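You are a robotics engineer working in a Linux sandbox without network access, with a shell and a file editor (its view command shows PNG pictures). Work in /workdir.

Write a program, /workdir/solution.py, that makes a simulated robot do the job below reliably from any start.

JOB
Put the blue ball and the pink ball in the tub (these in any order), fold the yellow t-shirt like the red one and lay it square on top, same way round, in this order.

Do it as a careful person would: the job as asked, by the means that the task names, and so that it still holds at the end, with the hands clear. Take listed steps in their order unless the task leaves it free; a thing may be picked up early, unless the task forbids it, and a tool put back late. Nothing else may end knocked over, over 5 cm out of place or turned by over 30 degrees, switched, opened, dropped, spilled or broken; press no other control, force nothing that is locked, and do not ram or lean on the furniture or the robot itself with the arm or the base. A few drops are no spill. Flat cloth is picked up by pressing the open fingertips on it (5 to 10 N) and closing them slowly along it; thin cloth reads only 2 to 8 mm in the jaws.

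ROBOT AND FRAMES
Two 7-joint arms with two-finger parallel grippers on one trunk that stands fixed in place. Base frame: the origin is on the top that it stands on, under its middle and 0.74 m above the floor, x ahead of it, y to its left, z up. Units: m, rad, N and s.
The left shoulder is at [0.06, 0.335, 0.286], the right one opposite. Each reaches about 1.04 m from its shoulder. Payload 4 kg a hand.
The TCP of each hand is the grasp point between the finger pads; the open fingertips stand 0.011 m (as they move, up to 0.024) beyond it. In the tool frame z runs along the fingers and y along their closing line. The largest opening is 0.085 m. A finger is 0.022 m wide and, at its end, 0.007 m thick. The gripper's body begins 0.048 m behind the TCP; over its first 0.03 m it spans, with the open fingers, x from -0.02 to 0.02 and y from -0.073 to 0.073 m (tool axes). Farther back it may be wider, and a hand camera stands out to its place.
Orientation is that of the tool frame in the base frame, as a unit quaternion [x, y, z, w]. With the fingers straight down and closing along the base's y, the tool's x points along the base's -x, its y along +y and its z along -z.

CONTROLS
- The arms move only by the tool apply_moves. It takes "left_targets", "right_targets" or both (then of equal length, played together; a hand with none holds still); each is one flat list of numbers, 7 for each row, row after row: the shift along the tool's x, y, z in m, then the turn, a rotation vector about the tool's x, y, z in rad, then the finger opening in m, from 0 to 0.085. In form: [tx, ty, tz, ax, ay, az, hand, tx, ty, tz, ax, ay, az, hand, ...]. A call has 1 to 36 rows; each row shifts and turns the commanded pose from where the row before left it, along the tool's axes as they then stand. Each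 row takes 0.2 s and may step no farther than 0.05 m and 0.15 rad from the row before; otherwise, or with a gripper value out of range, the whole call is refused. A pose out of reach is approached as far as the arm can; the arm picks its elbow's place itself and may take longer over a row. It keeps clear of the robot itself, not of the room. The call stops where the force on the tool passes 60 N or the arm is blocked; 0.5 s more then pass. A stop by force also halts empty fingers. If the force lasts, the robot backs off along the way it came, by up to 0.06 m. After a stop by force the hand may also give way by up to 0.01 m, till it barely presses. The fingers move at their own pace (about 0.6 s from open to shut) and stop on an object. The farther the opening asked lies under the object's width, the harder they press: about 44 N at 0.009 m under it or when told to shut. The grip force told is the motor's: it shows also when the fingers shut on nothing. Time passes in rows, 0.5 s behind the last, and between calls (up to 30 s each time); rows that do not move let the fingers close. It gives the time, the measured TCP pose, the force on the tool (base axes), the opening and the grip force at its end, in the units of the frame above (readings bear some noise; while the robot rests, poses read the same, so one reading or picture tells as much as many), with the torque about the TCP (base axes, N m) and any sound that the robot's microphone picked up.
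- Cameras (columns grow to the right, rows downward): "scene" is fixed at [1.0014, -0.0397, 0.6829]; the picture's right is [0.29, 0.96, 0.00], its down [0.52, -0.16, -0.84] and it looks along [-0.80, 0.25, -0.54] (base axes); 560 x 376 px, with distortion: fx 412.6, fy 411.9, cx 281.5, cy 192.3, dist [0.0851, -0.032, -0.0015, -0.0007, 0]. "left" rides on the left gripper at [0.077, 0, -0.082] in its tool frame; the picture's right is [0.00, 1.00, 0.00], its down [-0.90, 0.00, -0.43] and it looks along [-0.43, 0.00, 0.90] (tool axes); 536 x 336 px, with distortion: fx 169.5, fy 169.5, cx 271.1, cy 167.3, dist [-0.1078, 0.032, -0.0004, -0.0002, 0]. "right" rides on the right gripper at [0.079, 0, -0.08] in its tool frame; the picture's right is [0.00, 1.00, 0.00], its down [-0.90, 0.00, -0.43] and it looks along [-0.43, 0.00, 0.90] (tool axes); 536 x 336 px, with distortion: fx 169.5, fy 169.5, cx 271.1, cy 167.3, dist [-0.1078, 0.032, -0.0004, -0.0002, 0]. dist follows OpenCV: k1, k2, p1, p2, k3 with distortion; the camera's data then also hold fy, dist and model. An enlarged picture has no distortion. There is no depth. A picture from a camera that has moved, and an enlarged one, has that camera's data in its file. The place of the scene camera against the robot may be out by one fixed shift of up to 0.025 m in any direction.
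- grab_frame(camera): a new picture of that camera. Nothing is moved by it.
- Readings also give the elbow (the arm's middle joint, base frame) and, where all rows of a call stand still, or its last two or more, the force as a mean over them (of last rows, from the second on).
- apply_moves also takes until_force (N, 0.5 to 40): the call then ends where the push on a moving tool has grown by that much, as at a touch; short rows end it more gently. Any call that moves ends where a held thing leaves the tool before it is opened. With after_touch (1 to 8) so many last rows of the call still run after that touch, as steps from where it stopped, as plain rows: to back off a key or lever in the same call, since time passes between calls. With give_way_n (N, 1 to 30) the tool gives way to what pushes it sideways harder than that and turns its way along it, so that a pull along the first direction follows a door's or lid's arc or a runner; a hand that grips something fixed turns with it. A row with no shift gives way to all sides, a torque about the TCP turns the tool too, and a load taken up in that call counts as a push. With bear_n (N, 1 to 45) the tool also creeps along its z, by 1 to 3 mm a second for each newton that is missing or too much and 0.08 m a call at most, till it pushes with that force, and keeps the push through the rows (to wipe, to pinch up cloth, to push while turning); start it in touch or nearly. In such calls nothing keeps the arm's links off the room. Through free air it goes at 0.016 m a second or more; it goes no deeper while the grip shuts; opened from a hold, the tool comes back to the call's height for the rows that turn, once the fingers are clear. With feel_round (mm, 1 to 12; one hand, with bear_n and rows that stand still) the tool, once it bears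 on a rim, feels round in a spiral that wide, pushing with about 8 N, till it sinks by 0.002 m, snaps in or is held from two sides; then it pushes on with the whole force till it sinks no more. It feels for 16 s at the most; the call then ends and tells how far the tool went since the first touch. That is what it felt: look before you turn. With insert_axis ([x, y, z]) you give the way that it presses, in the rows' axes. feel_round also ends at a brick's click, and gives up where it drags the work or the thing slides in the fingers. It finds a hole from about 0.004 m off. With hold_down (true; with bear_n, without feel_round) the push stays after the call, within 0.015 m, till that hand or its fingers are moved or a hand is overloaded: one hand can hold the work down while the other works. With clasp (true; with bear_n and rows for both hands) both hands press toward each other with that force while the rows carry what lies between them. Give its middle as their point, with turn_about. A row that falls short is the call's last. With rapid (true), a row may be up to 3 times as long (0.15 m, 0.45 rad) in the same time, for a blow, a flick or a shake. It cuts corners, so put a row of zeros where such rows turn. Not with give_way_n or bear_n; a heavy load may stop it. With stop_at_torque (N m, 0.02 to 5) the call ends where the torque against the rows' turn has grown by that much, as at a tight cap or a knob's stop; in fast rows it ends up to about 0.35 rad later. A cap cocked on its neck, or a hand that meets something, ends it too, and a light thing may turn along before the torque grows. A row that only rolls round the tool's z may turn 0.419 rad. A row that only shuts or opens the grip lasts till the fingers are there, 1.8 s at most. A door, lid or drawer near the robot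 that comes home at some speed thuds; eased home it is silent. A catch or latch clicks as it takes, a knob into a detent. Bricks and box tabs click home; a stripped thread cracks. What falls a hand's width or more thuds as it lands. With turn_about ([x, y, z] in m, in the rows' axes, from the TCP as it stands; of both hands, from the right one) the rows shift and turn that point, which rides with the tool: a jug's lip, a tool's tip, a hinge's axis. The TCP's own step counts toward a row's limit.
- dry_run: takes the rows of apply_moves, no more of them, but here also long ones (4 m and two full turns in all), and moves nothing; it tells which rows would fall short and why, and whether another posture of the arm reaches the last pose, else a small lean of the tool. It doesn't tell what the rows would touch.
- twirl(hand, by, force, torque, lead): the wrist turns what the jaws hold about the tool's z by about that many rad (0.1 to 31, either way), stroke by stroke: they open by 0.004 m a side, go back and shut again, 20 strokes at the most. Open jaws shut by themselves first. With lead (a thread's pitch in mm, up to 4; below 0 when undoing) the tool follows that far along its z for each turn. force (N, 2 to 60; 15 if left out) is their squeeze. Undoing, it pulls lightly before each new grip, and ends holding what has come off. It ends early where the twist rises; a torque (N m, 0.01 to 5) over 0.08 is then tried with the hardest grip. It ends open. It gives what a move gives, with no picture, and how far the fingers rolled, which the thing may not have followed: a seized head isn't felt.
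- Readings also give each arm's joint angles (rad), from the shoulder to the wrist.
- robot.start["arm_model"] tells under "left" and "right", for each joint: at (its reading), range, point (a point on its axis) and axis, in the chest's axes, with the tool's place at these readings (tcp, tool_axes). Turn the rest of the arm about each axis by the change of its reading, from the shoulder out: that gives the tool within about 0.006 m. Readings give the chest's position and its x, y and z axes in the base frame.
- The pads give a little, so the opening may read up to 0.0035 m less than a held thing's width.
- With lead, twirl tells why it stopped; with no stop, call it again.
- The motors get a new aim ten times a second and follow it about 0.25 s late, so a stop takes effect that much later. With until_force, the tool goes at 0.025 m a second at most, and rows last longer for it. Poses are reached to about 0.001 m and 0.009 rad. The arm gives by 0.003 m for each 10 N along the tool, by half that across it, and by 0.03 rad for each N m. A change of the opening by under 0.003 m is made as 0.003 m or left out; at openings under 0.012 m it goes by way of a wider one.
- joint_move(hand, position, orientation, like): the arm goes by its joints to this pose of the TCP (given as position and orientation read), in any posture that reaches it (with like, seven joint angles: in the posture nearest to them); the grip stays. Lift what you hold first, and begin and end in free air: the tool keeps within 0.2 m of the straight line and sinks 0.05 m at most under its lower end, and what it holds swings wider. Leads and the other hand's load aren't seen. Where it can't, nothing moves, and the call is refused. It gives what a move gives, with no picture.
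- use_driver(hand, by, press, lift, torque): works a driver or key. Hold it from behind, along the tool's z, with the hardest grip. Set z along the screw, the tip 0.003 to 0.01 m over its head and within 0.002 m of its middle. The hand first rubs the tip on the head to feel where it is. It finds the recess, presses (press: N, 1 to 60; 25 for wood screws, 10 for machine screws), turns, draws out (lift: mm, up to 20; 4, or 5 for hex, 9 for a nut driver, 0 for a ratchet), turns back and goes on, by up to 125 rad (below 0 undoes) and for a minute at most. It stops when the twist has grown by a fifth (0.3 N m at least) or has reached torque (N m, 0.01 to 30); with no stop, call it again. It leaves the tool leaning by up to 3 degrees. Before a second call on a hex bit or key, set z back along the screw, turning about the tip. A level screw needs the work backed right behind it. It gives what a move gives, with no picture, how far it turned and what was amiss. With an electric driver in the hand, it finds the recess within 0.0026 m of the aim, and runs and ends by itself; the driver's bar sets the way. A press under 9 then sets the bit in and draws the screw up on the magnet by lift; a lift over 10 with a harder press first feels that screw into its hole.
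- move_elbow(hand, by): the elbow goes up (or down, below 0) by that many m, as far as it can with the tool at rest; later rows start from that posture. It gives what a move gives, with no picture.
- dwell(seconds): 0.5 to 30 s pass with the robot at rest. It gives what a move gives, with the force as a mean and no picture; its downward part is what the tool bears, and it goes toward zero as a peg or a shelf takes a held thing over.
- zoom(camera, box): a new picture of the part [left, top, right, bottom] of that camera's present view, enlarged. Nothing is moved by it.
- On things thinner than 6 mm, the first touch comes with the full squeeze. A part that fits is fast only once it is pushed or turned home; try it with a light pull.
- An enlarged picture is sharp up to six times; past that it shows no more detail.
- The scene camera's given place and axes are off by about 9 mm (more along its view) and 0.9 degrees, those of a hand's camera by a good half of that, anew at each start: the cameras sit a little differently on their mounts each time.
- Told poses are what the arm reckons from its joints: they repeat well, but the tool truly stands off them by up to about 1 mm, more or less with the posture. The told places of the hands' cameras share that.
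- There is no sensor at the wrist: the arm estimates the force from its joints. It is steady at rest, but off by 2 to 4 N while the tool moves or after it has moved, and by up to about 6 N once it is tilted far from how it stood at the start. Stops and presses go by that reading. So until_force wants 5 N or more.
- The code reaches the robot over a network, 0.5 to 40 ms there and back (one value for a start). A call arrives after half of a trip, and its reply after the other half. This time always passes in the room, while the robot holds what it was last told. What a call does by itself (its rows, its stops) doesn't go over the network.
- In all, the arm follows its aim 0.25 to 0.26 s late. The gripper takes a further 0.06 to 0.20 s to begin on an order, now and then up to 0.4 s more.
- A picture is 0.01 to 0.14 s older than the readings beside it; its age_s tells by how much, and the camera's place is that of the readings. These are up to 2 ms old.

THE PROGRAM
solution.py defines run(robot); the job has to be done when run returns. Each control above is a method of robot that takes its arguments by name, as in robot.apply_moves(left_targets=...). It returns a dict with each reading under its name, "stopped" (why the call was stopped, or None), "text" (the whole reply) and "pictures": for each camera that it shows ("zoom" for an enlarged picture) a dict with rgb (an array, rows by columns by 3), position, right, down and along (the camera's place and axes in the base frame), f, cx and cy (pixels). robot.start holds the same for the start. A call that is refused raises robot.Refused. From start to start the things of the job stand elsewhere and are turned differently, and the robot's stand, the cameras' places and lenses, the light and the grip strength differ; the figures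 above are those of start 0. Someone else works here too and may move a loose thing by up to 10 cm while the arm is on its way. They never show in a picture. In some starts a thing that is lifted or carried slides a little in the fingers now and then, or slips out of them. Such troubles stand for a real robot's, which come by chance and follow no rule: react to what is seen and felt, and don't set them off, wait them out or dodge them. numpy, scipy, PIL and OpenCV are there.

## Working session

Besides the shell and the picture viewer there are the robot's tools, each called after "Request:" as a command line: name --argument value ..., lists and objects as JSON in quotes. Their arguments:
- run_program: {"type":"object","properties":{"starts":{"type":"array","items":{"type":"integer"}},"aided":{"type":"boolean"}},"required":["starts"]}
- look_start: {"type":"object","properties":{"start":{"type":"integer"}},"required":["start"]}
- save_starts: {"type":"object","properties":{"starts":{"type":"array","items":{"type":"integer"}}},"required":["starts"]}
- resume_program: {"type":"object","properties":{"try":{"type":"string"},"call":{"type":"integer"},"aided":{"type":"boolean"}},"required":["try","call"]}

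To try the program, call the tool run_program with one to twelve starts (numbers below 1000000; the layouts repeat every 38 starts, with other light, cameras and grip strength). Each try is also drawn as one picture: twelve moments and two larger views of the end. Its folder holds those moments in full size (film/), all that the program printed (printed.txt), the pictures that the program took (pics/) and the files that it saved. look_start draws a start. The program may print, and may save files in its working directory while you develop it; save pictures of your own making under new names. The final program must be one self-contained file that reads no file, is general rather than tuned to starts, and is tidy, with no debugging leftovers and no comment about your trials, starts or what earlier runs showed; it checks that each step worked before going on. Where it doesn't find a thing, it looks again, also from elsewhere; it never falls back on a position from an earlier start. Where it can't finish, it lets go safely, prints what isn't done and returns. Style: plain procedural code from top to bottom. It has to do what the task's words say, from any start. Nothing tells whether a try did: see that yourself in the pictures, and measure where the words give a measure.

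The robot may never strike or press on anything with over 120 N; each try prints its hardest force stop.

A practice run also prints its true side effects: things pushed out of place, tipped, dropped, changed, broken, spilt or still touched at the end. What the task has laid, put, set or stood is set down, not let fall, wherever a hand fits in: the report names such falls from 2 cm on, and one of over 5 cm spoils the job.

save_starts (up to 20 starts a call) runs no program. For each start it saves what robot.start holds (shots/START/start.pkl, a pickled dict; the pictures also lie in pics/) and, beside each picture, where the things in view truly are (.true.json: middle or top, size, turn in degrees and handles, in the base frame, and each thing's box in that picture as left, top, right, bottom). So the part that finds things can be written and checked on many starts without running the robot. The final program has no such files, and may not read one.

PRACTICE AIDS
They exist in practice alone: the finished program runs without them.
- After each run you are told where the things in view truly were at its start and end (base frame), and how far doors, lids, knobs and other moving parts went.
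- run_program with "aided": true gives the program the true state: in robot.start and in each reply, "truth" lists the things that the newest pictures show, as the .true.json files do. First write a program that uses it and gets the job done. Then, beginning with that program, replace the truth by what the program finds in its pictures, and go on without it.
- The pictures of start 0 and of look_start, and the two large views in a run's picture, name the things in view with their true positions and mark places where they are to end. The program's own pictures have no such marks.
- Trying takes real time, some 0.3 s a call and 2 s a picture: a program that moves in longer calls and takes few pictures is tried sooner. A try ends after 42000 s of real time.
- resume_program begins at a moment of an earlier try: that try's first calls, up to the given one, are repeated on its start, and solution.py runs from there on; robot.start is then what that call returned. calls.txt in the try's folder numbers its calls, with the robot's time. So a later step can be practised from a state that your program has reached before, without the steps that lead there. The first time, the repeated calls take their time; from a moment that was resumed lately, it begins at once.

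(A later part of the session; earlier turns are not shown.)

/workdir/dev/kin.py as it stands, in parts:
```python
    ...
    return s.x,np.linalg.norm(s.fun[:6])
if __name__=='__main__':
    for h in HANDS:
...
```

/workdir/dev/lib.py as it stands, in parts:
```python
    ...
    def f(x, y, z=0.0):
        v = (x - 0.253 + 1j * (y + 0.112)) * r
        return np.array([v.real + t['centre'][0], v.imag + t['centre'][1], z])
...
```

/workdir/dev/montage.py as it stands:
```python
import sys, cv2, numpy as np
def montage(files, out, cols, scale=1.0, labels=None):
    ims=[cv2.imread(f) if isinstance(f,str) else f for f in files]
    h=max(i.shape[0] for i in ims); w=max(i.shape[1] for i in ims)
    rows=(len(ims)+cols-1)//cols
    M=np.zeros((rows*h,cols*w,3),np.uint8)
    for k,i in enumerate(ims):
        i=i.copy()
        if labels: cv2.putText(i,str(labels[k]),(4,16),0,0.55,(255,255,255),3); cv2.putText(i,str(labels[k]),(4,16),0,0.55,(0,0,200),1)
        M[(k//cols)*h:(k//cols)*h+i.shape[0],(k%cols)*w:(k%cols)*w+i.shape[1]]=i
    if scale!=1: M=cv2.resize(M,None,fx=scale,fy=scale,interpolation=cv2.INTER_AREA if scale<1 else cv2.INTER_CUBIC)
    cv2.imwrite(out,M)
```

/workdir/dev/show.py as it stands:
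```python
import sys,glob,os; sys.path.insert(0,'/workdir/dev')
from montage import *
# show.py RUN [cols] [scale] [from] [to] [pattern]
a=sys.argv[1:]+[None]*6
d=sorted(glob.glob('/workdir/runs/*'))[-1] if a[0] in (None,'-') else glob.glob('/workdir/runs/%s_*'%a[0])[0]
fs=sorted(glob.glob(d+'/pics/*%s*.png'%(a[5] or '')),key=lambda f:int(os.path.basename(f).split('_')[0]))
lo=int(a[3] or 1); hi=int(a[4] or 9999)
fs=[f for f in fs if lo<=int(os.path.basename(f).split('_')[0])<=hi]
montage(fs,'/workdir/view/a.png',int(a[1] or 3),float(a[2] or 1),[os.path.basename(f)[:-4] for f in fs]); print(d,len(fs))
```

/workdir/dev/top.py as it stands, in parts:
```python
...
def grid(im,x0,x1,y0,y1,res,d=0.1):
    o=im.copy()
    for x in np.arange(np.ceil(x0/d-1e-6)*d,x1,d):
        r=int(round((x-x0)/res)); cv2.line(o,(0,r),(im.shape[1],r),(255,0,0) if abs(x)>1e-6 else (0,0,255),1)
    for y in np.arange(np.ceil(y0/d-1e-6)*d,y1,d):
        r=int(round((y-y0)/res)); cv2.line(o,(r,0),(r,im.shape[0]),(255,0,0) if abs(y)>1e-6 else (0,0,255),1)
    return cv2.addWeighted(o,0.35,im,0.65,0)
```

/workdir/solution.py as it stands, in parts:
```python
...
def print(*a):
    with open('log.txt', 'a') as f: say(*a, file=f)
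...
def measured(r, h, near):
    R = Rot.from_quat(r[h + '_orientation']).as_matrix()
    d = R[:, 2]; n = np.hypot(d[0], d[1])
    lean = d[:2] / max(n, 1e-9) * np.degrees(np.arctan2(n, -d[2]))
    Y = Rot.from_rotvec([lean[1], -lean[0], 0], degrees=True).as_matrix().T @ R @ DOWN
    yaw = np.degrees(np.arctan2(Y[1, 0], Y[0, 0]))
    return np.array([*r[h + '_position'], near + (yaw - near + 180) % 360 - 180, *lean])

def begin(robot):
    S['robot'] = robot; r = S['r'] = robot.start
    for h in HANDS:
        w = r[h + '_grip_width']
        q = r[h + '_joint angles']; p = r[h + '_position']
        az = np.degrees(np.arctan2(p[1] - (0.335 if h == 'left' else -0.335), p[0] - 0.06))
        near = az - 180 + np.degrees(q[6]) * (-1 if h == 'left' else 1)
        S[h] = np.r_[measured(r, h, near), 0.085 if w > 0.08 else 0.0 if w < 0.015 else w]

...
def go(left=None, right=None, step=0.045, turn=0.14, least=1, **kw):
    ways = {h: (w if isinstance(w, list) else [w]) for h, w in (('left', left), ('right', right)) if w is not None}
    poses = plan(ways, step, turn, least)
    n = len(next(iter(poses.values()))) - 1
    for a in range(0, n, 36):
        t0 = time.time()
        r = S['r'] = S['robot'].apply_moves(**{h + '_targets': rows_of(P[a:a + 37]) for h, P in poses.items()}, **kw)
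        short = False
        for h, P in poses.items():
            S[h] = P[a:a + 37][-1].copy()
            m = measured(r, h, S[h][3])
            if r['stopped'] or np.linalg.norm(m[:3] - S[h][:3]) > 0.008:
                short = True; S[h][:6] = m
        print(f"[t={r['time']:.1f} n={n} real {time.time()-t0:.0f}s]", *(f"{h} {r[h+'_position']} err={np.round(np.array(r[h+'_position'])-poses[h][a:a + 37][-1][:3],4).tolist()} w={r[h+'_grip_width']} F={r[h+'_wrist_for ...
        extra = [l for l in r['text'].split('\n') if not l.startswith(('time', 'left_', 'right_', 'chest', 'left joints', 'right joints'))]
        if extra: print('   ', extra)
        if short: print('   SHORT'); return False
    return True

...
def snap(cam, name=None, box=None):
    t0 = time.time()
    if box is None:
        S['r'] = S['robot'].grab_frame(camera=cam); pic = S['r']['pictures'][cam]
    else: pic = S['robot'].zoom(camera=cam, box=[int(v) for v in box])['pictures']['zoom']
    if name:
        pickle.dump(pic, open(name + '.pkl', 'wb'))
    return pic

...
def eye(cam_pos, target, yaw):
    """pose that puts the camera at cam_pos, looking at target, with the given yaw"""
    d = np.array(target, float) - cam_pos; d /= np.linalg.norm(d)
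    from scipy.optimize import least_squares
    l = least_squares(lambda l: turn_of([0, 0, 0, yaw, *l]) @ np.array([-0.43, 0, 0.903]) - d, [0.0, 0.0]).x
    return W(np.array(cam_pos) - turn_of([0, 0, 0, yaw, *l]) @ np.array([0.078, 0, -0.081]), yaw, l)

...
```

```bash
cd /workdir; cat > dev/core.py <<'EOF'
import cv2
import numpy as np
from scipy.optimize import least_squares, minimize
from scipy.spatial.transform import Rotation as Rot

HANDS = ('left', 'right')
SHOULDER = {'left': np.array([0.06, 0.335, 0.286]), 'right': np.array([0.06, -0.335, 0.286])}
UPPER_ARM, FOREARM, HAND, FINGERTIP = 0.421, 0.314, 0.334, 0.024
POLE = np.array([[0, 0, 0.03], [0.03, 0, 0.1]] + [[-0.23 * (z - 0.1), 0, z] for z in np.arange(0.16, 0.9, 0.06)])
OPEN = 0.085
UP = np.array([0.0, 0.0, 1.0])
S = {}


# ---------------------------------------------------------------- poses
# A pose is [x, y, z of the shut fingertips, yaw of the camera's side, lean along x, lean along y, opening].
# Angles are in degrees. A lean that is left out is chosen; any other value that is left out is kept.

def pose(p=None, z=None, yaw=None, lean=None, grip=None):
    q = np.full(7, np.nan)
    if p is not None:
        q[:len(p)] = p
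    for part, value in ((2, z), (3, yaw), (slice(4, 6), lean), (6, grip)):
        if value is not None:
            q[part] = value
    return q


def unit(degrees):
    return np.array([np.cos(np.radians(degrees)), np.sin(np.radians(degrees))])


def heading(v):
    return np.degrees(np.arctan2(v[1], v[0]))


def nearest(angle, to, period=360):
    return to + (angle - to + period / 2) % period - period / 2


def size(v):
    return np.linalg.norm(v, axis=-1)


def axes(q):
    q = np.asarray(q, float)
    zero = np.zeros_like(q[..., 3])
    lean = Rot.from_rotvec(np.stack([q[..., 5], -q[..., 4], zero], -1), degrees=True)
    yaw = Rot.from_rotvec(np.stack([zero, zero, q[..., 3]], -1), degrees=True)
    return (lean * yaw).as_matrix() * [1, -1, -1]


def measured(hand, yaw_near):
    turn = Rot.from_quat(S['reply'][hand + '_orientation']).as_matrix()
    along = turn[:, 2]
    flat = max(size(along[:2]), 1e-9)
    lean = along[:2] / flat * np.degrees(np.arctan2(flat, -along[2]))
    upright = Rot.from_rotvec([-lean[1], lean[0], 0], degrees=True).apply(turn[:, 0])
    tip = S['reply'][hand + '_position'] + FINGERTIP * along
    return np.array([*tip, nearest(heading(upright), yaw_near), *lean])


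def outward(hand, p):
    return heading(np.array(p[:2]) - SHOULDER[hand][:2])


def begin(robot):
    S['robot'], S['reply'] = robot, robot.start
    for hand in HANDS:
        roll = np.degrees(robot.start[hand + '_joint angles'][6])
        width = robot.start[hand + '_grip_width']
        S[hand] = np.r_[measured(hand, outward(hand, robot.start[hand + '_position']) + roll), OPEN if width > 0.08 else 0 if width < 0.03 else width]


# ---------------------------------------------------------------- arms

def arm(hand, q):
    """Points along an arm in the poses q (elbow up), and how far each pose is from being an easy one."""
    turn, top, tip = axes(q), SHOULDER[hand], q[:, :3]
    along = turn[:, :, 2]
    wrist = tip - HAND * along
    reach = size(wrist - top)[:, None]
    line = (wrist - top) / reach
    lift = UP - line * line[:, 2:]
    part = np.minimum((UPPER_ARM ** 2 - FOREARM ** 2 + reach ** 2) / (2 * reach), UPPER_ARM)
    elbow = top + part * line + np.sqrt(UPPER_ARM ** 2 - part ** 2) * lift / (size(lift)[:, None] + 1e-9)
    bend = np.arccos(np.clip(((wrist - elbow) * along).sum(1) / size(wrist - elbow), -1, 1))
    camera = tip + turn @ [0.07, 0, -0.105]
    points = [top - z * UP + 0 * tip for z in (0.24, 0.16, 0.08)] + [top + (elbow - top) * k / 5 for k in range(5)]
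    points += [elbow + (wrist - elbow) * k / 4 for k in range(4)] + [wrist + along * 0.06 * k for k in range(5)] + [camera]
    points = np.stack(points, 1)
    own = size(points[:, 13:, None] - points[:, None, :5]).min((1, 2))
    pole = size(points[:, 8:, None] - POLE).min((1, 2))
    strain = np.stack([0.275 - reach[:, 0], reach[:, 0] - 0.70, (bend - 1.92) * 0.3, 0.13 - size((wrist - top)[:, :2]),
                       0.105 - own, 0.085 - pole, 0.045 - points[:, 12:, 2].min(1)], 1)
    return points, np.maximum(strain, 0)


def strain(paths):
    (left, a), (right, b) = (arm(hand, paths[hand]) for hand in HANDS)
    gap = size(left[:, :, None] - right[:, None]).min(2)
    return np.c_[a, b, np.maximum(0.125 - gap, 0)]


def choose_leans(paths, free):
    """Fill in the free leans: smooth, small, within reach, and clear of the other arm and the pole."""
    leans = np.concatenate([paths[hand][:, 4:6] for hand in HANDS], 1)
    free = np.repeat(np.stack([free[hand] for hand in HANDS], 1), 2, 1)

    def trouble(values):
        paths['left'][:, 4:6], paths['right'][:, 4:6] = values[:, :2], values[:, 2:]
        return ((strain(paths) * 400) ** 2).sum(1)

    def cost(x):
        leans[free] = x
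        base = trouble(leans)
        slope = np.stack([(trouble(leans + nudge) - base) / 0.01 for nudge in np.eye(4) * 0.01], 1) + 2 * leans / 40 ** 2
        change = np.diff(leans, axis=0) / 5
        slope[1:] += 2 * change / 5
        slope[:-1] -= 2 * change / 5
        return base.sum() + (change ** 2).sum() + ((leans / 40) ** 2).sum(), slope[free]

    if free.any():
        leans[free] = minimize(cost, leans[free], jac=True, method='L-BFGS-B', options={'maxiter': 40}).x
    trouble(leans)


def plan(ways, step, rows):
    """Rows of poses for both hands through their waypoints."""
    count = len(next(iter(ways.values())))
    marks, fixed = {}, {}
    for hand in HANDS:
        marks[hand], fixed[hand] = [S[hand]], [True]
        for q in ways.get(hand, [S[hand]] * count):
            marks[hand].append(np.where(np.isnan(q), marks[hand][-1], q))
            fixed[hand].append(not np.isnan(q[4]))
    shifts = np.max([size(np.diff(marks[hand], axis=0)[:, :3]) for hand in HANDS], 0)
    turns = np.max([size(np.diff(marks[hand], axis=0)[:, 3:6]) for hand in HANDS], 0)
    needed = np.maximum(np.ceil(np.maximum(shifts / step, turns / 12) - 1e-6), rows).astype(int)
    at = np.r_[0, np.cumsum(needed)]
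    paths, free = {}, {}
    for hand in HANDS:
        paths[hand] = np.stack([np.interp(np.arange(at[-1] + 1), at, column) for column in np.transpose(marks[hand])], 1)
        free[hand] = np.interp(np.arange(at[-1] + 1), at, fixed[hand]) < 1
    choose_leans(paths, free)
    return paths


def rows_of(path):
    turn = axes(path)
    tcp = path[:, :3] - FINGERTIP * turn[:, :, 2]
    shift = np.einsum('nji,nj->ni', turn[:-1], np.diff(tcp, axis=0))
    twist = Rot.from_matrix(np.einsum('nji,njk->nik', turn[:-1], turn[1:])).as_rotvec()
    return np.c_[shift, twist, np.clip(path[1:, 6], 0, OPEN)]


def move(left=None, right=None, step=0.045, rows=1, **options):
    """Take the hands through their waypoints; tells whether they got there."""
    ways = {hand: way if isinstance(way, list) else [way] for hand, way in zip(HANDS, (left, right)) if way is not None}
    paths = plan(ways, np.array(step), np.array(rows))
    steps = [rows_of(paths[hand]) for hand in ways]
    parts = np.max([np.maximum(size(s[:, :3]) / 0.048, size(s[:, 3:6]) / 0.14) for s in steps], 0)
    at = np.r_[0, np.cumsum(np.maximum(np.ceil(parts), 1))]
    paths = {hand: np.stack([np.interp(np.arange(at[-1] + 1), at, column) for column in paths[hand].T], 1) for hand in ways}
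    for first in range(0, int(at[-1]), 36):
        part = {hand: path[first:first + 37] for hand, path in paths.items()}
        S['reply'] = S['robot'].apply_moves(**{hand + '_targets': rows_of(path).ravel().tolist() for hand, path in part.items()}, **options)
        arrived = not S['reply']['stopped']
        note(part) #DEV
        for hand, path in part.items():
            now = measured(hand, path[-1, 3])
            arrived = arrived and size(now[:3] - path[-1, :3]) < 0.012 and size(now[3:] - path[-1, 3:6]) < 6
        for hand, path in part.items():
            S[hand] = path[-1].copy()
            if not arrived:
                now = measured(hand, path[-1, 3])
                S[hand] = path[size(path[:, :3] - now[:3]).argmin()].copy()
                S[hand][:6] = measured(hand, S[hand][3])
        if not arrived:
            log('   SHORT') #DEV
            return False
    return True


# ---------------------------------------------------------------- cameras

def project(picture, points):
    d = np.asarray(points, float) - picture['position']
    depth = d @ picture['along']
    x, y = (d @ picture[axis] / np.maximum(depth, 1e-3) for axis in ('right', 'down'))
    if picture.get('dist') is not None:
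        k1, k2, p1, p2 = picture['dist'][:4]
        r2 = np.minimum(x * x + y * y, 25)
        s = 1 + k1 * r2 + k2 * r2 * r2
        x, y = x * s + 2 * p1 * x * y + p2 * (r2 + 2 * x * x), y * s + p1 * (r2 + 2 * y * y) + 2 * p2 * x * y
    u = np.where(depth > 1e-3, picture['f'] * x + picture['cx'], -1e4)
    return np.stack([u, picture.get('fy', picture['f']) * y + picture['cy']], -1)


def rays(picture, pixels):
    matrix = np.array([[picture['f'], 0, picture['cx']], [0, picture.get('fy', picture['f']), picture['cy']], [0, 0, 1.0]])
    lens = np.array(picture['dist'] if picture.get('dist') is not None else [0] * 5, float)
    flat = cv2.undistortPointsIter(np.array(pixels, float).reshape(-1, 1, 2), matrix, lens, None, None, (3, 40, 1e-6))[:, 0]
    d = flat @ [picture['right'], picture['down']] + picture['along']
    return d / size(d)[:, None]


def on_plane(picture, pixels, z):
    d = rays(picture, pixels)
    return picture['position'] + d * ((z - picture['position'][2]) / d[:, 2:])


def viewpoint(place, target, yaw):
    """The pose that puts the hand's camera at a place, looking at a target."""
    way = np.subtract(target, place) / size(np.subtract(target, place))
    lean = least_squares(lambda l: axes([0, 0, 0, yaw, *l]) @ [-0.43, 0, 0.903] - way, [0.0, 0.0]).x
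    return pose(place - axes([0, 0, 0, yaw, *lean]) @ [0.078, 0, -0.081 - FINGERTIP], yaw=yaw, lean=lean)


def photo(camera):
    S['seen'] = S['robot'].grab_frame(camera=camera) #DEV
    return S['seen']['pictures'][camera] #DEV
    return S['robot'].grab_frame(camera=camera)['pictures'][camera]


def enlarged(camera, picture, points):
    pixels = project(picture, points)
    box = np.r_[np.maximum(pixels.min(0), 0), np.minimum(pixels.max(0), picture['rgb'].shape[1::-1])]
    return S['robot'].zoom(camera=camera, box=[int(v) for v in box])['pictures']['zoom']


# ---------------------------------------------------------------- pinching cloth

def pinch_poses(spots, height=0.0):
    """Poses for pinches, given as hand: (place, yaw). The tool leans only about its closing line, so both fingertips touch."""
    tilts = np.arange(-30, 46, 5.0)
    tilt = dict(zip(HANDS, (grid.ravel() for grid in np.meshgrid(tilts, tilts))))
    options = {hand: np.tile(S[hand], (len(tilts) ** 2, 1)) for hand in HANDS}
    for hand, (place, yaw) in spots.items():
        options[hand][:, :2], options[hand][:, 3], options[hand][:, 4:6] = place[:2], yaw, tilt[hand][:, None] * unit(yaw)
        options[hand][:, 2] = height + 0.011 * np.abs(np.sin(np.radians(tilt[hand])))
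    cost = ((strain(options) * 400) ** 2).sum(1) + (tilt['left'] ** 2 + tilt['right'] ** 2) / 30 ** 2
    return {hand: options[hand][cost.argmin()] for hand in spots}, cost.min()


def pinch(spots, width=0.04, height=0.0):
    """Press the open fingertips on the cloth and shut them; gives the thickness in each hand."""
    ways = {}
    for hand, q in pinch_poses(spots, height)[0].items():
        here = dict(p=q[:2], yaw=q[3], lean=q[4:6])
        ways[hand] = [pose(q[:2], 0.09, q[3], grip=width), pose(z=q[2] + 0.03, **here), pose(z=q[2] - 0.0005, **here),
                      pose(z=q[2] + 0.0005, grip=0, **here), pose(**here)]
    move(**ways, rows=[1, 2, 2, 1, 1])
    return {hand: S['reply'][hand + '_grip_width'] for hand in spots}

EOF
cat > dev/devlib.py <<'EOF'

import time, pickle, os
def log(*a):
    with open('log.txt', 'a') as f: print(*a, file=f)

def note(part):
    r = S['reply']; n = len(next(iter(part.values())))
    full = {h: part.get(h, np.tile(S[h], (n, 1))) for h in HANDS}
    st = strain(full)
    log(f"[t={r['time']:.1f} n={n-1} real {time.time()-S.get('t0', time.time()):.0f}s strain {st.max():.3f}@{np.unravel_index(st.argmax(), st.shape)[1]}]", r['stopped'] or '')
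    S['t0'] = time.time()
    for h, P in part.items():
        m = measured(h, P[-1, 3])
        log(f"     {h[0].upper()} {np.round(P[-1,:3],3).tolist()} yaw {P[-1,3]:.0f} lean {np.round(P[-1,4:6]).tolist()} err {np.round((m-P[-1,:6])[:3]*1000).tolist()} w={r[h+'_grip_width']} F={r[h+'_wrist_force']} q7={r[h+'_joint angles'][6]:.2f} elb {np.round(r[h+'_elbow']-arm(h,P[-1:])[0][0,8],2).tolist()}")
    extra = [l for l in r['text'].split('\n') if not l.startswith(('time', 'left_', 'right_', 'chest', 'left joints', 'right joints'))]
    if extra: log('   ', extra)

def variant(n, tag):
    for k in range(999):
        try:
            os.makedirs(f'/workdir/dev/lock/{tag}_{k}'); print('VARIANT', k % n); log('VARIANT', k % n); return k % n
        except FileExistsError: pass

def truth(name, r=None):
    return [t for t in (r or S['robot'].start)['truth'] if t['name'] == name and 'centre' in t][0]

def shirt(r=None):
    try: t = truth('yellow t-shirt', r or S['seen'])
    except (IndexError, KeyError): log('SHIRT not seen'); return
    log('SHIRT', t['centre'], t['own_corners'], 'neck', t['neck'], 'open', t['lies_open'], 'top', t['top_z'])
    return t

def overview(c, r=0.27, h='right', z=0.45, yaw=None):
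    c = np.array([c[0], c[1], 0.0]); s = 1 if h == 'right' else -1
    move(**{h: viewpoint(c + [0, -0.05 * s, z], c, 90 * s if yaw is None else yaw)})
    p = photo(h); shirt()
    return enlarged(h, p, [c + [r, r, 0], c - [r, r, 0]])

def pair(c, z, ang, d):
    """left and right poses of a two-hand hold; ang is the heading from right to left"""
    return np.r_[np.array(c) + unit(ang) * d / 2, z], np.r_[np.array(c) - unit(ang) * d / 2, z]

EOF
cat > dev/mk.sh <<'EOF'
#!/bin/bash
cat /workdir/dev/core.py /workdir/dev/devlib.py - > /workdir/solution.py
EOF
cat > dev/fake.py <<'EOF'
"""runs solution.py on a perfect kinematic robot, printing the planner's log"""
import sys, pickle, os, numpy as np, importlib.util, time
from scipy.spatial.transform import Rotation as Rot
class Fake:
    class Refused(Exception): pass
    def __init__(s, k, over={}):
        s.start = pickle.load(open(f'/workdir/shots/{k}/start.pkl', 'rb')); s.start.update(over); s.r = dict(s.start); s.r['text'] = 'time'
    def apply_moves(s, **kw):
        s.r = dict(s.r)
        for h in ('left', 'right'):
            if h + '_targets' not in kw: continue
            rows = np.reshape(kw[h + '_targets'], (-1, 7)); p = np.array(s.r[h + '_position']); R = Rot.from_quat(s.r[h + '_orientation'])
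            assert len(rows) <= 36
            for w in rows:
                assert np.linalg.norm(w[:3]) <= 0.05 and np.linalg.norm(w[3:6]) <= 0.15, w
                p = p + R.apply(w[:3]); R = R * Rot.from_rotvec(w[3:6])
            s.r[h + '_position'] = p; s.r[h + '_orientation'] = R.as_quat(); s.r[h + '_grip_width'] = max(rows[-1, 6], 0.004)
        s.r['time'] += 0.2 * len(rows) + 0.5
        return s.r
    def grab_frame(s, camera): return s.start
    def zoom(s, camera, box): return {'pictures': {'zoom': s.start['pictures'][camera]}}
    def dwell(s, seconds): return s.r
if __name__ == '__main__':
    os.chdir('/tmp'); open('log.txt', 'w').close()
    spec = importlib.util.spec_from_file_location('sol', '/workdir/solution.py'); m = importlib.util.module_from_spec(spec); spec.loader.exec_module(m)
    m.variant = lambda n, tag: int(sys.argv[2]) if len(sys.argv) > 2 else 0
    t0 = time.time(); m.run(Fake(int(sys.argv[1]))); 
    import re
    print(re.sub(r' err .*', '', open('log.txt').read())); print('cpu', time.time() - t0)
EOF
cat > /tmp/body.py <<'EOF'
def run(robot):
    begin(robot)
    move(right=pose([0.45, -0.15, 0.2], yaw=90), left=pose([0.42, 0.2, 0.2], yaw=nearest(90, 0)))
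    log(pinch({'left': ([0.448, 0.150], 90), 'right': ([0.451, -0.121], 90)}))
    d = 0.275
    way = [([0.44, 0.02], 0.12, 90), ([0.40, 0.05], 0.25, 75), ([0.36, 0.12], 0.38, 40), ([0.33, 0.20], 0.46, 0), ([0.33, 0.20], 0.46, 0)]
    L, R = zip(*[[pose(p, yaw=a) for p in pair(c, z, a, d)] for c, z, a in way])
    move(list(L), list(R), rows=[1, 1, 1, 1, 3])
    photo('scene'); shirt()
    way = [([0.32, 0.17], 0.40, 0), ([0.29, -0.03], 0.16, 0), ([0.27, -0.14], 0.05, 0), ([0.265, -0.21], 0.02, 0)]
    L, R = zip(*[[pose(p, yaw=a) for p in pair(c, z, a, d)] for c, z, a in way])
    move(list(L), list(R), step=0.035)
    photo('scene'); shirt()
    move([pose(z=0.005), pose(grip=0.04), pose(z=0.1), pose([0.3, 0.35, 0.25])], [pose(z=0.005), pose(grip=0.04), pose(z=0.1), pose([0.25, -0.2, 0.25], yaw=70)])
    overview([0.27, 0.0])
EOF
bash dev/mk.sh < /tmp/body.py; python3 dev/fake.py 25
```

```text
[t=7.7 n=36 real -0s strain 0.000@0] 
     L [0.421, 0.292, 0.211] yaw 31 lean [0.0, 0.0]
     R [0.45, -0.098, 0.215] yaw 110 lean [0.0, 0.0]
[t=10.2 n=10 real 0s strain 0.000@0] 
     L [0.42, 0.2, 0.2] yaw 90 lean [0.0, 0.0]
     R [0.45, -0.15, 0.2] yaw 90 lean [0.0, 0.0]
[t=12.5 n=9 real 0s strain 0.000@0] 
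     L [0.448, 0.15, 0.0] yaw 90 lean [0.0, 0.0]
     R [0.451, -0.121, 0.0] yaw 90 lean [0.0, 0.0]
{'left': 0.004, 'right': 0.004}
[t=18.0 n=25 real 0s strain 0.000@8] 
     L [0.468, 0.2, 0.46] yaw 0 lean [0.0, -1.0]
     R [0.192, 0.2, 0.46] yaw 0 lean [3.0, 11.0]
SHIRT not seen
[t=22.3 n=19 real 0s strain 0.000@7] 
     L [0.402, -0.21, 0.02] yaw 0 lean [0.0, -0.0]
     R [0.128, -0.21, 0.02] yaw 0 lean [-13.0, -19.0]
SHIRT not seen
[t=26.6 n=19 real 0s strain 0.000@7] 
     L [0.3, 0.35, 0.25] yaw 0 lean [0.0, -0.0]
     R [0.25, -0.2, 0.25] yaw 70 lean [-5.0, -7.0]
[t=28.7 n=8 real 0s strain 0.000@0] 
     R [0.27, -0.061, 0.32] yaw 90 lean [0.0, 32.0]
SHIRT not seen

cpu 0.7669186592102051
```

Request:
resume_program --try "runs/009_start25" --call 15 --aided true

```text
start 25: the program ran to its end; ended at 59 s after 10 calls; force stops 0; side effects: none; picture: runs/011_start25/film.png
truly, at the start (base frame, m): blue ball middle [0.311, 0.327, 0.024], turned 6.0 degrees; tub top [0.38, 0.583, 0.004], turned 82.0 degrees; pink ball middle [0.336, 0.225, 0.024], turned -5.0 degrees; yellow t-shirt middle [0.276, -0.096, 0.029], its own corners (two of the hem, then the upper outer ends) [[0.345, -0.065, 0.002], [0.314, -0.058, 0.001], [0.224, -0.13, 0.001], [0.357, -0.026, 0.002]], the middle of its top edge [0.344, -0.114, 0.036], 22% lying open; tub middle [0.38, 0.583, 0.015], turned 82.0 degrees; folded red t-shirt middle [0.127, 0.548, 0.031], turned 101.0 degrees; folded green t-shirt middle [0.116, 0.536, 0.01], turned 99.0 degrees
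truly, at the end (base frame, m): blue ball middle [0.311, 0.327, 0.024], turned 6.0 degrees; tub top [0.38, 0.583, 0.004], turned 82.0 degrees; pink ball middle [0.155, 0.318, 0.024], turned 172.0 degrees; yellow t-shirt middle [0.269, 0.008, 0.005], its own corners (two of the hem, then the upper outer ends) [[0.47, 0.169, 0.012], [0.474, -0.14, 0.013], [0.178, -0.219, 0.018], [0.147, 0.229, 0.008]], the middle of its top edge [0.252, 0.015, 0.007], 77% lying open; tub middle [0.38, 0.583, 0.015], turned 82.0 degrees; folded red t-shirt middle [0.127, 0.548, 0.031], turned 101.0 degrees; folded green t-shirt middle [0.116, 0.536, 0.01], turned 99.0 degrees
```

```bash
cd /workdir; cat $(ls -d runs/* | tail -1)/log.txt; python3 dev/show.py - 3 1
```

```text
[t=53.1 n=36 real -0s strain 0.000@0] 
     L [0.37, 0.242, 0.189] yaw -61 lean [-0.0, 0.0] err [-17.0, 15.0, -4.0] w=0.0403 F=[-0.2, -1.3, -1.6] q7=-3.06 elb [0.16, -0.33, -0.32]
     R [0.4, -0.113, 0.25] yaw 90 lean [0.0, 3.0] err [-15.0, 11.0, 13.0] w=0.0403 F=[0.1, 0.5, 0.4] q7=0.97 elb [-0.0, -0.03, 0.0]
    ['left hand out of reach, approached as far as the arm can: row 29 (row 29: joint 6, 7 at its end (1 is at the shoulder); short by 0.003 m and 0.105 rad)']
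   SHORT
[t=54.0 n=36 real 1s strain 0.000@0] 
     L [0.448, 0.15, 0.03] yaw 90 lean [0.0, 0.0] err [-95.0, 108.0, 155.0] w=0.0403 F=[-0.5, -2.3, -0.7] q7=-3.06 elb [-0.0, -0.24, -0.24]
     R [0.451, -0.121, 0.03] yaw 90 lean [0.0, 0.0] err [-64.0, 18.0, 230.0] w=0.0403 F=[-2.1, 2.8, 1.7] q7=0.98 elb [-0.14, -0.1, 0.08]
    ['left hand out of reach, approached as far as the arm can: row 1 (row 1: joint 6, 7 at its end (1 is at the shoulder); short by 0.005 m and 0.105 rad)']
   SHORT
{'left': 0.0403, 'right': 0.0403}
[t=54.9 n=36 real 1s strain 0.000@0] 
     L [0.438, 0.17, 0.185] yaw 82 lean [0.0, -0.0] err [-84.0, 88.0, 0.0] w=0.0403 F=[-0.5, -2.0, -0.6] q7=-3.06 elb [0.09, -0.29, -0.3]
     R [0.402, -0.1, 0.185] yaw 82 lean [0.0, 4.0] err [-14.0, -3.0, 70.0] w=0.0403 F=[-1.0, 0.4, 1.3] q7=0.97 elb [-0.02, -0.05, 0.01]
    ['left hand out of reach, approached as far as the arm can: row 1 (row 1: joint 6, 7 at its end (1 is at the shoulder); short by 0.005 m and 0.105 rad)']
   SHORT
SHIRT [0.269, 0.008, 0.005] [[0.47, 0.169, 0.012], [0.474, -0.14, 0.013], [0.178, -0.219, 0.018], [0.147, 0.229, 0.008]] neck [0.252, 0.015, 0.007] open 0.77 top 0.038
[t=55.8 n=36 real 2s strain 0.000@0] 
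     L [0.408, -0.14, 0.05] yaw 0 lean [0.0, -0.0] err [-55.0, 399.0, 135.0] w=0.0403 F=[0.1, -0.9, 0.1] q7=-3.06 elb [0.03, -0.09, -0.17]
     R [0.132, -0.14, 0.05] yaw 0 lean [-9.0, -13.0] err [247.0, 49.0, 212.0] w=0.0403 F=[1.1, -0.3, 0.2] q7=0.86 elb [0.01, -0.14, 0.03]
    ['left hand out of reach, approached as far as the arm can: row 1 (row 1: joint 6, 7 at its end (1 is at the shoulder); short by 0.011 m and 0.087 rad)']
   SHORT
SHIRT [0.269, 0.008, 0.005] [[0.47, 0.169, 0.012], [0.474, -0.14, 0.013], [0.178, -0.219, 0.018], [0.147, 0.229, 0.008]] neck [0.252, 0.015, 0.007] open 0.77 top 0.038
[t=57.8 n=16 real 2s strain 0.000@0] 
     L [0.3, 0.35, 0.25] yaw -108 lean [0.0, -0.0] err [53.0, -92.0, -154.0] w=0.0403 F=[-0.3, 0.1, 0.5] q7=-3.06 elb [0.27, -0.36, -0.39]
     R [0.25, -0.2, 0.25] yaw 70 lean [0.0, 1.0] err [129.0, 109.0, -95.0] w=0.0403 F=[-1.8, 2.6, 0.9] q7=0.79 elb [0.19, 0.09, -0.02]
    ['right hand out of reach, approached as far as the arm can: row 3 (row 3: the arm would meet the other arm; short by 0.021 m and 0.0 rad)']
   SHORT
[t=58.5 n=5 real 0s strain 0.000@0] 
     R [0.27, -0.061, 0.32] yaw 90 lean [0.0, 32.0] err [102.0, -29.0, -156.0] w=0.0403 F=[-0.9, -0.4, 0.8] q7=0.82 elb [0.19, 0.07, -0.02]
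    ['right hand out of reach, approached as far as the arm can: row 1 (row 1: the arm would meet the other arm; short by 0.028 m and 0.07 rad)']
   SHORT
SHIRT [0.269, 0.008, 0.005] [[0.47, 0.169, 0.012], [0.474, -0.14, 0.013], [0.178, -0.219, 0.018], [0.147, 0.229, 0.008]] neck [0.252, 0.015, 0.007] open 0.77 top 0.038
/workdir/runs/011_start25 5
```

View /workdir/view/a.png

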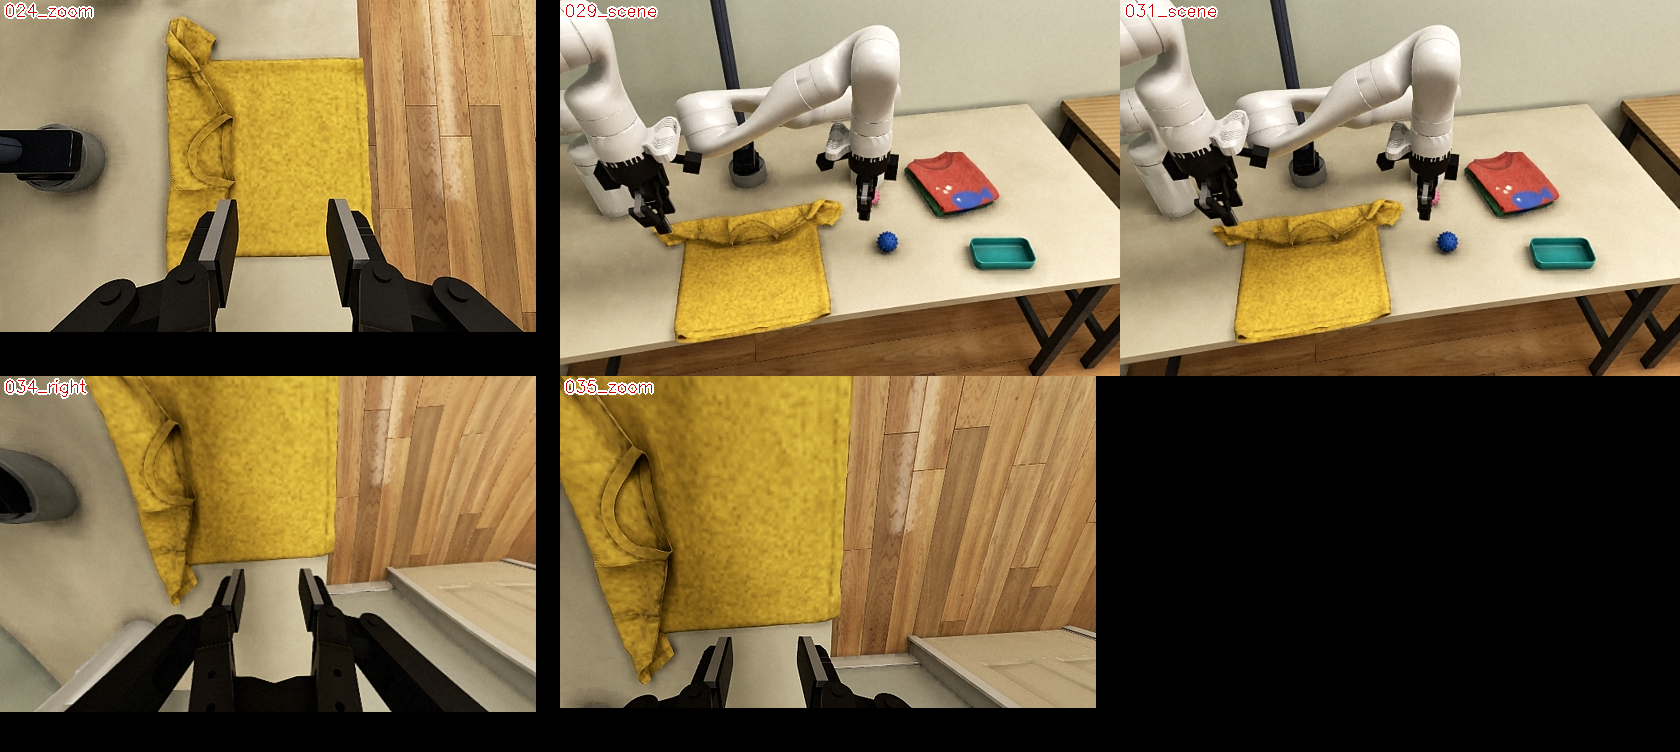

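```bash
cd /workdir; sed -i "s/roll = np.degrees(robot.start\[hand + '_joint angles'\]\[6\])/roll = np.degrees(robot.start[hand + '_joint angles'][6]) * (1 if hand == 'right' else -1)/" dev/core.py; bash dev/mk.sh < /tmp/body.py; grep -n "roll =" solution.py
```

```text
70:        roll = np.degrees(robot.start[hand + '_joint angles'][6]) * (1 if hand == 'right' else -1)
```

Request:
resume_program --try "runs/009_start25" --call 15 --aided true

```text
start 25: the program ran to its end; ended at 66 s after 10 calls; force stops 0; side effects: none; picture: runs/012_start25/film.png
truly, at the start (base frame, m): blue ball middle [0.311, 0.327, 0.024], turned 6.0 degrees; tub top [0.38, 0.583, 0.004], turned 82.0 degrees; pink ball middle [0.336, 0.225, 0.024], turned -5.0 degrees; yellow t-shirt middle [0.276, -0.096, 0.029], its own corners (two of the hem, then the upper outer ends) [[0.345, -0.065, 0.002], [0.314, -0.058, 0.001], [0.224, -0.13, 0.001], [0.357, -0.026, 0.002]], the middle of its top edge [0.344, -0.114, 0.036], 22% lying open; tub middle [0.38, 0.583, 0.015], turned 82.0 degrees; folded red t-shirt middle [0.127, 0.548, 0.031], turned 101.0 degrees; folded green t-shirt middle [0.116, 0.536, 0.01], turned 99.0 degrees
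truly, at the end (base frame, m): blue ball middle [0.311, 0.327, 0.024], turned 6.0 degrees; tub top [0.38, 0.583, 0.004], turned 82.0 degrees; pink ball middle [0.155, 0.318, 0.024], turned 172.0 degrees; yellow t-shirt middle [0.264, -0.025, 0.005], its own corners (two of the hem, then the upper outer ends) [[0.414, -0.228, 0.002], [0.119, -0.232, 0.012], [0.105, 0.07, 0.001], [0.442, 0.051, 0.001]], the middle of its top edge [0.27, 0.17, 0.002], 89% lying open; folded red t-shirt middle [0.127, 0.548, 0.031], turned 101.0 degrees; tub middle [0.38, 0.583, 0.015], turned 82.0 degrees; folded green t-shirt middle [0.116, 0.536, 0.01], turned 99.0 degrees
```

```bash
cd /workdir; cat $(ls -d runs/* | tail -1)/log.txt; python3 dev/show.py - 2 1 25
```

```text
[t=44.5 n=5 real -0s strain 0.000@0] 
     L [0.42, 0.2, 0.2] yaw 90 lean [-0.0, 0.0] err [0.0, 2.0, 1.0] w=0.0403 F=[-1.2, -0.9, -0.5] q7=-1.98 elb [0.01, 0.02, -0.0]
     R [0.45, -0.15, 0.2] yaw 90 lean [0.0, 26.0] err [-2.0, 1.0, -0.0] w=0.0403 F=[0.5, 2.0, 1.3] q7=1.74 elb [-0.0, -0.02, -0.0]
[t=47.1 n=10 real 8s strain 0.000@0] 
     L [0.448, 0.15, 0.0] yaw 90 lean [0.0, 0.0] err [0.0, 1.0, 3.0] w=0.0032 F=[-0.1, -0.9, 3.9] q7=-2.16 elb [0.01, 0.03, 0.0]
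     R [0.451, -0.121, 0.0] yaw 90 lean [0.0, 0.0] err [-1.0, 2.0, 2.0] w=0.0032 F=[-1.3, 1.0, 5.3] q7=1.18 elb [-0.01, 0.01, 0.0]
{'left': 0.0032, 'right': 0.0032}
[t=53.7 n=25 real 60s strain 0.000@8] 
     L [0.468, 0.2, 0.46] yaw 0 lean [0.0, -1.0] err [-0.0, 1.0, 1.0] w=0.0032 F=[-0.4, -0.1, -0.5] q7=-0.42 elb [0.02, 0.04, -0.0]
     R [0.192, 0.2, 0.46] yaw 0 lean [3.0, 11.0] err [-2.0, 1.0, 1.0] w=0.0032 F=[-0.3, 1.2, 1.7] q7=-1.29 elb [-0.01, 0.0, 0.0]
SHIRT [0.32, 0.206, 0.271] [[0.483, 0.19, 0.454], [0.179, 0.185, 0.452], [0.14, 0.2, 0.14], [0.486, 0.172, 0.14]] neck [0.321, 0.212, 0.078] open 0.12 top 0.476
[t=58.4 n=19 real 37s strain 0.000@7] 
     L [0.402, -0.21, 0.02] yaw 0 lean [0.0, -0.0] err [-1.0, 1.0, 0.0] w=0.0032 F=[-0.1, -0.7, -0.5] q7=-1.20 elb [0.05, 0.03, -0.01]
     R [0.128, -0.21, 0.02] yaw 0 lean [-13.0, -19.0] err [-2.0, 1.0, 0.0] w=0.0032 F=[0.1, -0.4, 2.0] q7=-0.83 elb [-0.01, 0.01, 0.0]
SHIRT [0.264, -0.026, 0.006] [[0.417, -0.22, 0.013], [0.12, -0.223, 0.021], [0.105, 0.07, 0.001], [0.442, 0.051, 0.001]] neck [0.27, 0.17, 0.002] open 0.88 top 0.041
[t=63.6 n=19 real 12s strain 0.000@7] 
     L [0.3, 0.35, 0.25] yaw 0 lean [0.0, -0.0] err [-0.0, 1.0, 0.0] w=0.0399 F=[-0.2, -1.0, -0.7] q7=0.12 elb [0.0, -0.01, -0.0]
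     R [0.25, -0.2, 0.25] yaw 70 lean [-5.0, -7.0] err [-1.0, 0.0, 0.0] w=0.0399 F=[-0.3, 0.0, 1.0] q7=0.53 elb [0.0, -0.01, -0.0]
[t=65.7 n=8 real 1s strain 0.000@0] 
     R [0.27, -0.061, 0.32] yaw 90 lean [0.0, 32.0] err [-2.0, 1.0, 1.0] w=0.0399 F=[1.0, 1.1, 1.2] q7=1.19 elb [0.03, -0.05, -0.0]
SHIRT [0.264, -0.025, 0.005] [[0.414, -0.228, 0.002], [0.119, -0.232, 0.012], [0.105, 0.07, 0.001], [0.442, 0.051, 0.001]] neck [0.27, 0.17, 0.002] open 0.89 top 0.033
/workdir/runs/012_start25 4
```

View /workdir/view/a.png

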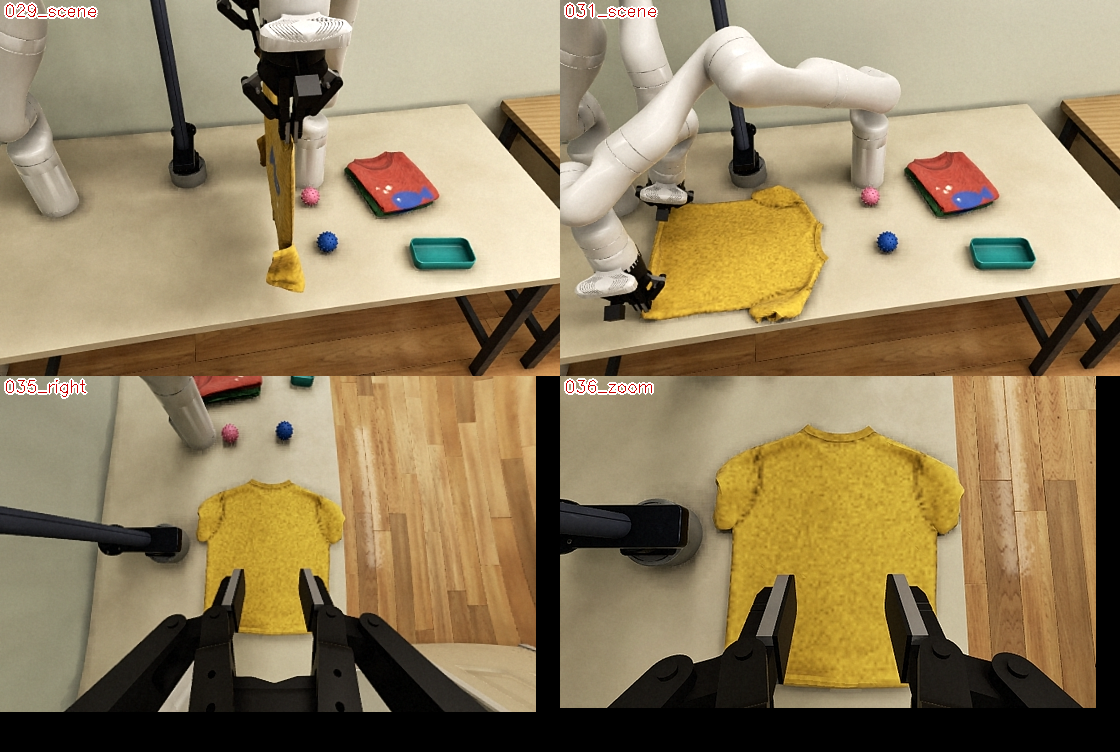

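```bash
cd /workdir; cat dev/tri.py | head -20; cat > dev/top.py <<'EOF'
import sys, json, glob; sys.path.insert(0,'/workdir/dev')
from core import *
from montage import *
def loadpic(f):
    j = json.load(open(f[:-4] + '.json')); j = {k: (np.array(v) if isinstance(v, list) else v) for k, v in j.items()}
    j['rgb'] = cv2.imread(f)[..., ::-1].copy(); return j
def topview(pic, x0,x1,y0,y1,res,z=0):
    xs=np.arange(x0,x1,res); ys=np.arange(y0,y1,res)
    X,Y=np.meshgrid(xs,ys,indexing='ij')
    uv=project(pic,np.stack([X,Y,np.full_like(X,z)],-1)).astype(np.float32)
    return cv2.remap(pic['rgb'],uv[...,0],uv[...,1],cv2.INTER_LINEAR)[...,::-1].copy()
def grid(im,x0,x1,y0,y1,res,d=0.1):
    o=im.copy()
    for x in np.arange(np.ceil(x0/d-1e-6)*d,x1,d):
        r=int(round((x-x0)/res)); cv2.line(o,(0,r),(im.shape[1],r),(255,0,0) if abs(x)>1e-6 else (0,0,255),1)
    for y in np.arange(np.ceil(y0/d-1e-6)*d,y1,d):
        r=int(round((y-y0)/res)); cv2.line(o,(r,0),(r,im.shape[0]),(255,0,0) if abs(y)>1e-6 else (0,0,255),1)
    return cv2.addWeighted(o,0.35,im,0.65,0)
if __name__ == '__main__':
    # top.py RUN pattern from z x0 x1 y0 y1
    a = sys.argv[1:] + [None] * 9
    d = sorted(glob.glob('/workdir/runs/*'))[-1] if a[0] == '-' else glob.glob('/workdir/runs/%s*' % a[0])[0]
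    fs = [f for f in sorted(glob.glob(d + '/pics/*%s*.png' % a[1])) if int(f.split('/')[-1][:3]) >= int(a[2] or 0)]
    box = [float(v) for v in a[4:8]] if a[4] else [0.0, 0.55, -0.3, 0.3]
    montage([grid(topview(loadpic(f), *box, 0.001, float(a[3] or 0.003)), *box, 0.001) for f in fs], '/workdir/view/a.png', 3, 1, [f.split('/')[-1] for f in fs])
EOF
python3 dev/top.py - zoom 30; cat runs/012_start25/calls.txt | tail -12
```

```text
import sys; sys.path.insert(0,'/workdir/dev')
from top import *
import json
def loadpic(f):
    d=json.load(open(f[:-4]+'.json')); d={k:(np.array(v) if isinstance(v,list) else v) for k,v in d.items()}
    d['rgb']=cv2.imread(f)[...,::-1].copy(); return d
def tri(obs):
    A=np.zeros((3,3)); b=np.zeros(3)
    for p,uv in obs:
        d=rays(p,[uv])[0]; M=np.eye(3)-np.outer(d,d); A+=M; b+=M@p['position']
    P=np.linalg.solve(A,b); return P
14 42.2 s grab_frame
15 42.2 s zoom
16 44.5 s apply_moves
17 47.1 s apply_moves
18 53.7 s apply_moves
19 53.7 s grab_frame
20 58.4 s apply_moves
21 58.4 s grab_frame
22 63.6 s apply_moves
23 65.7 s apply_moves
24 65.7 s grab_frame
25 65.8 s zoom
```

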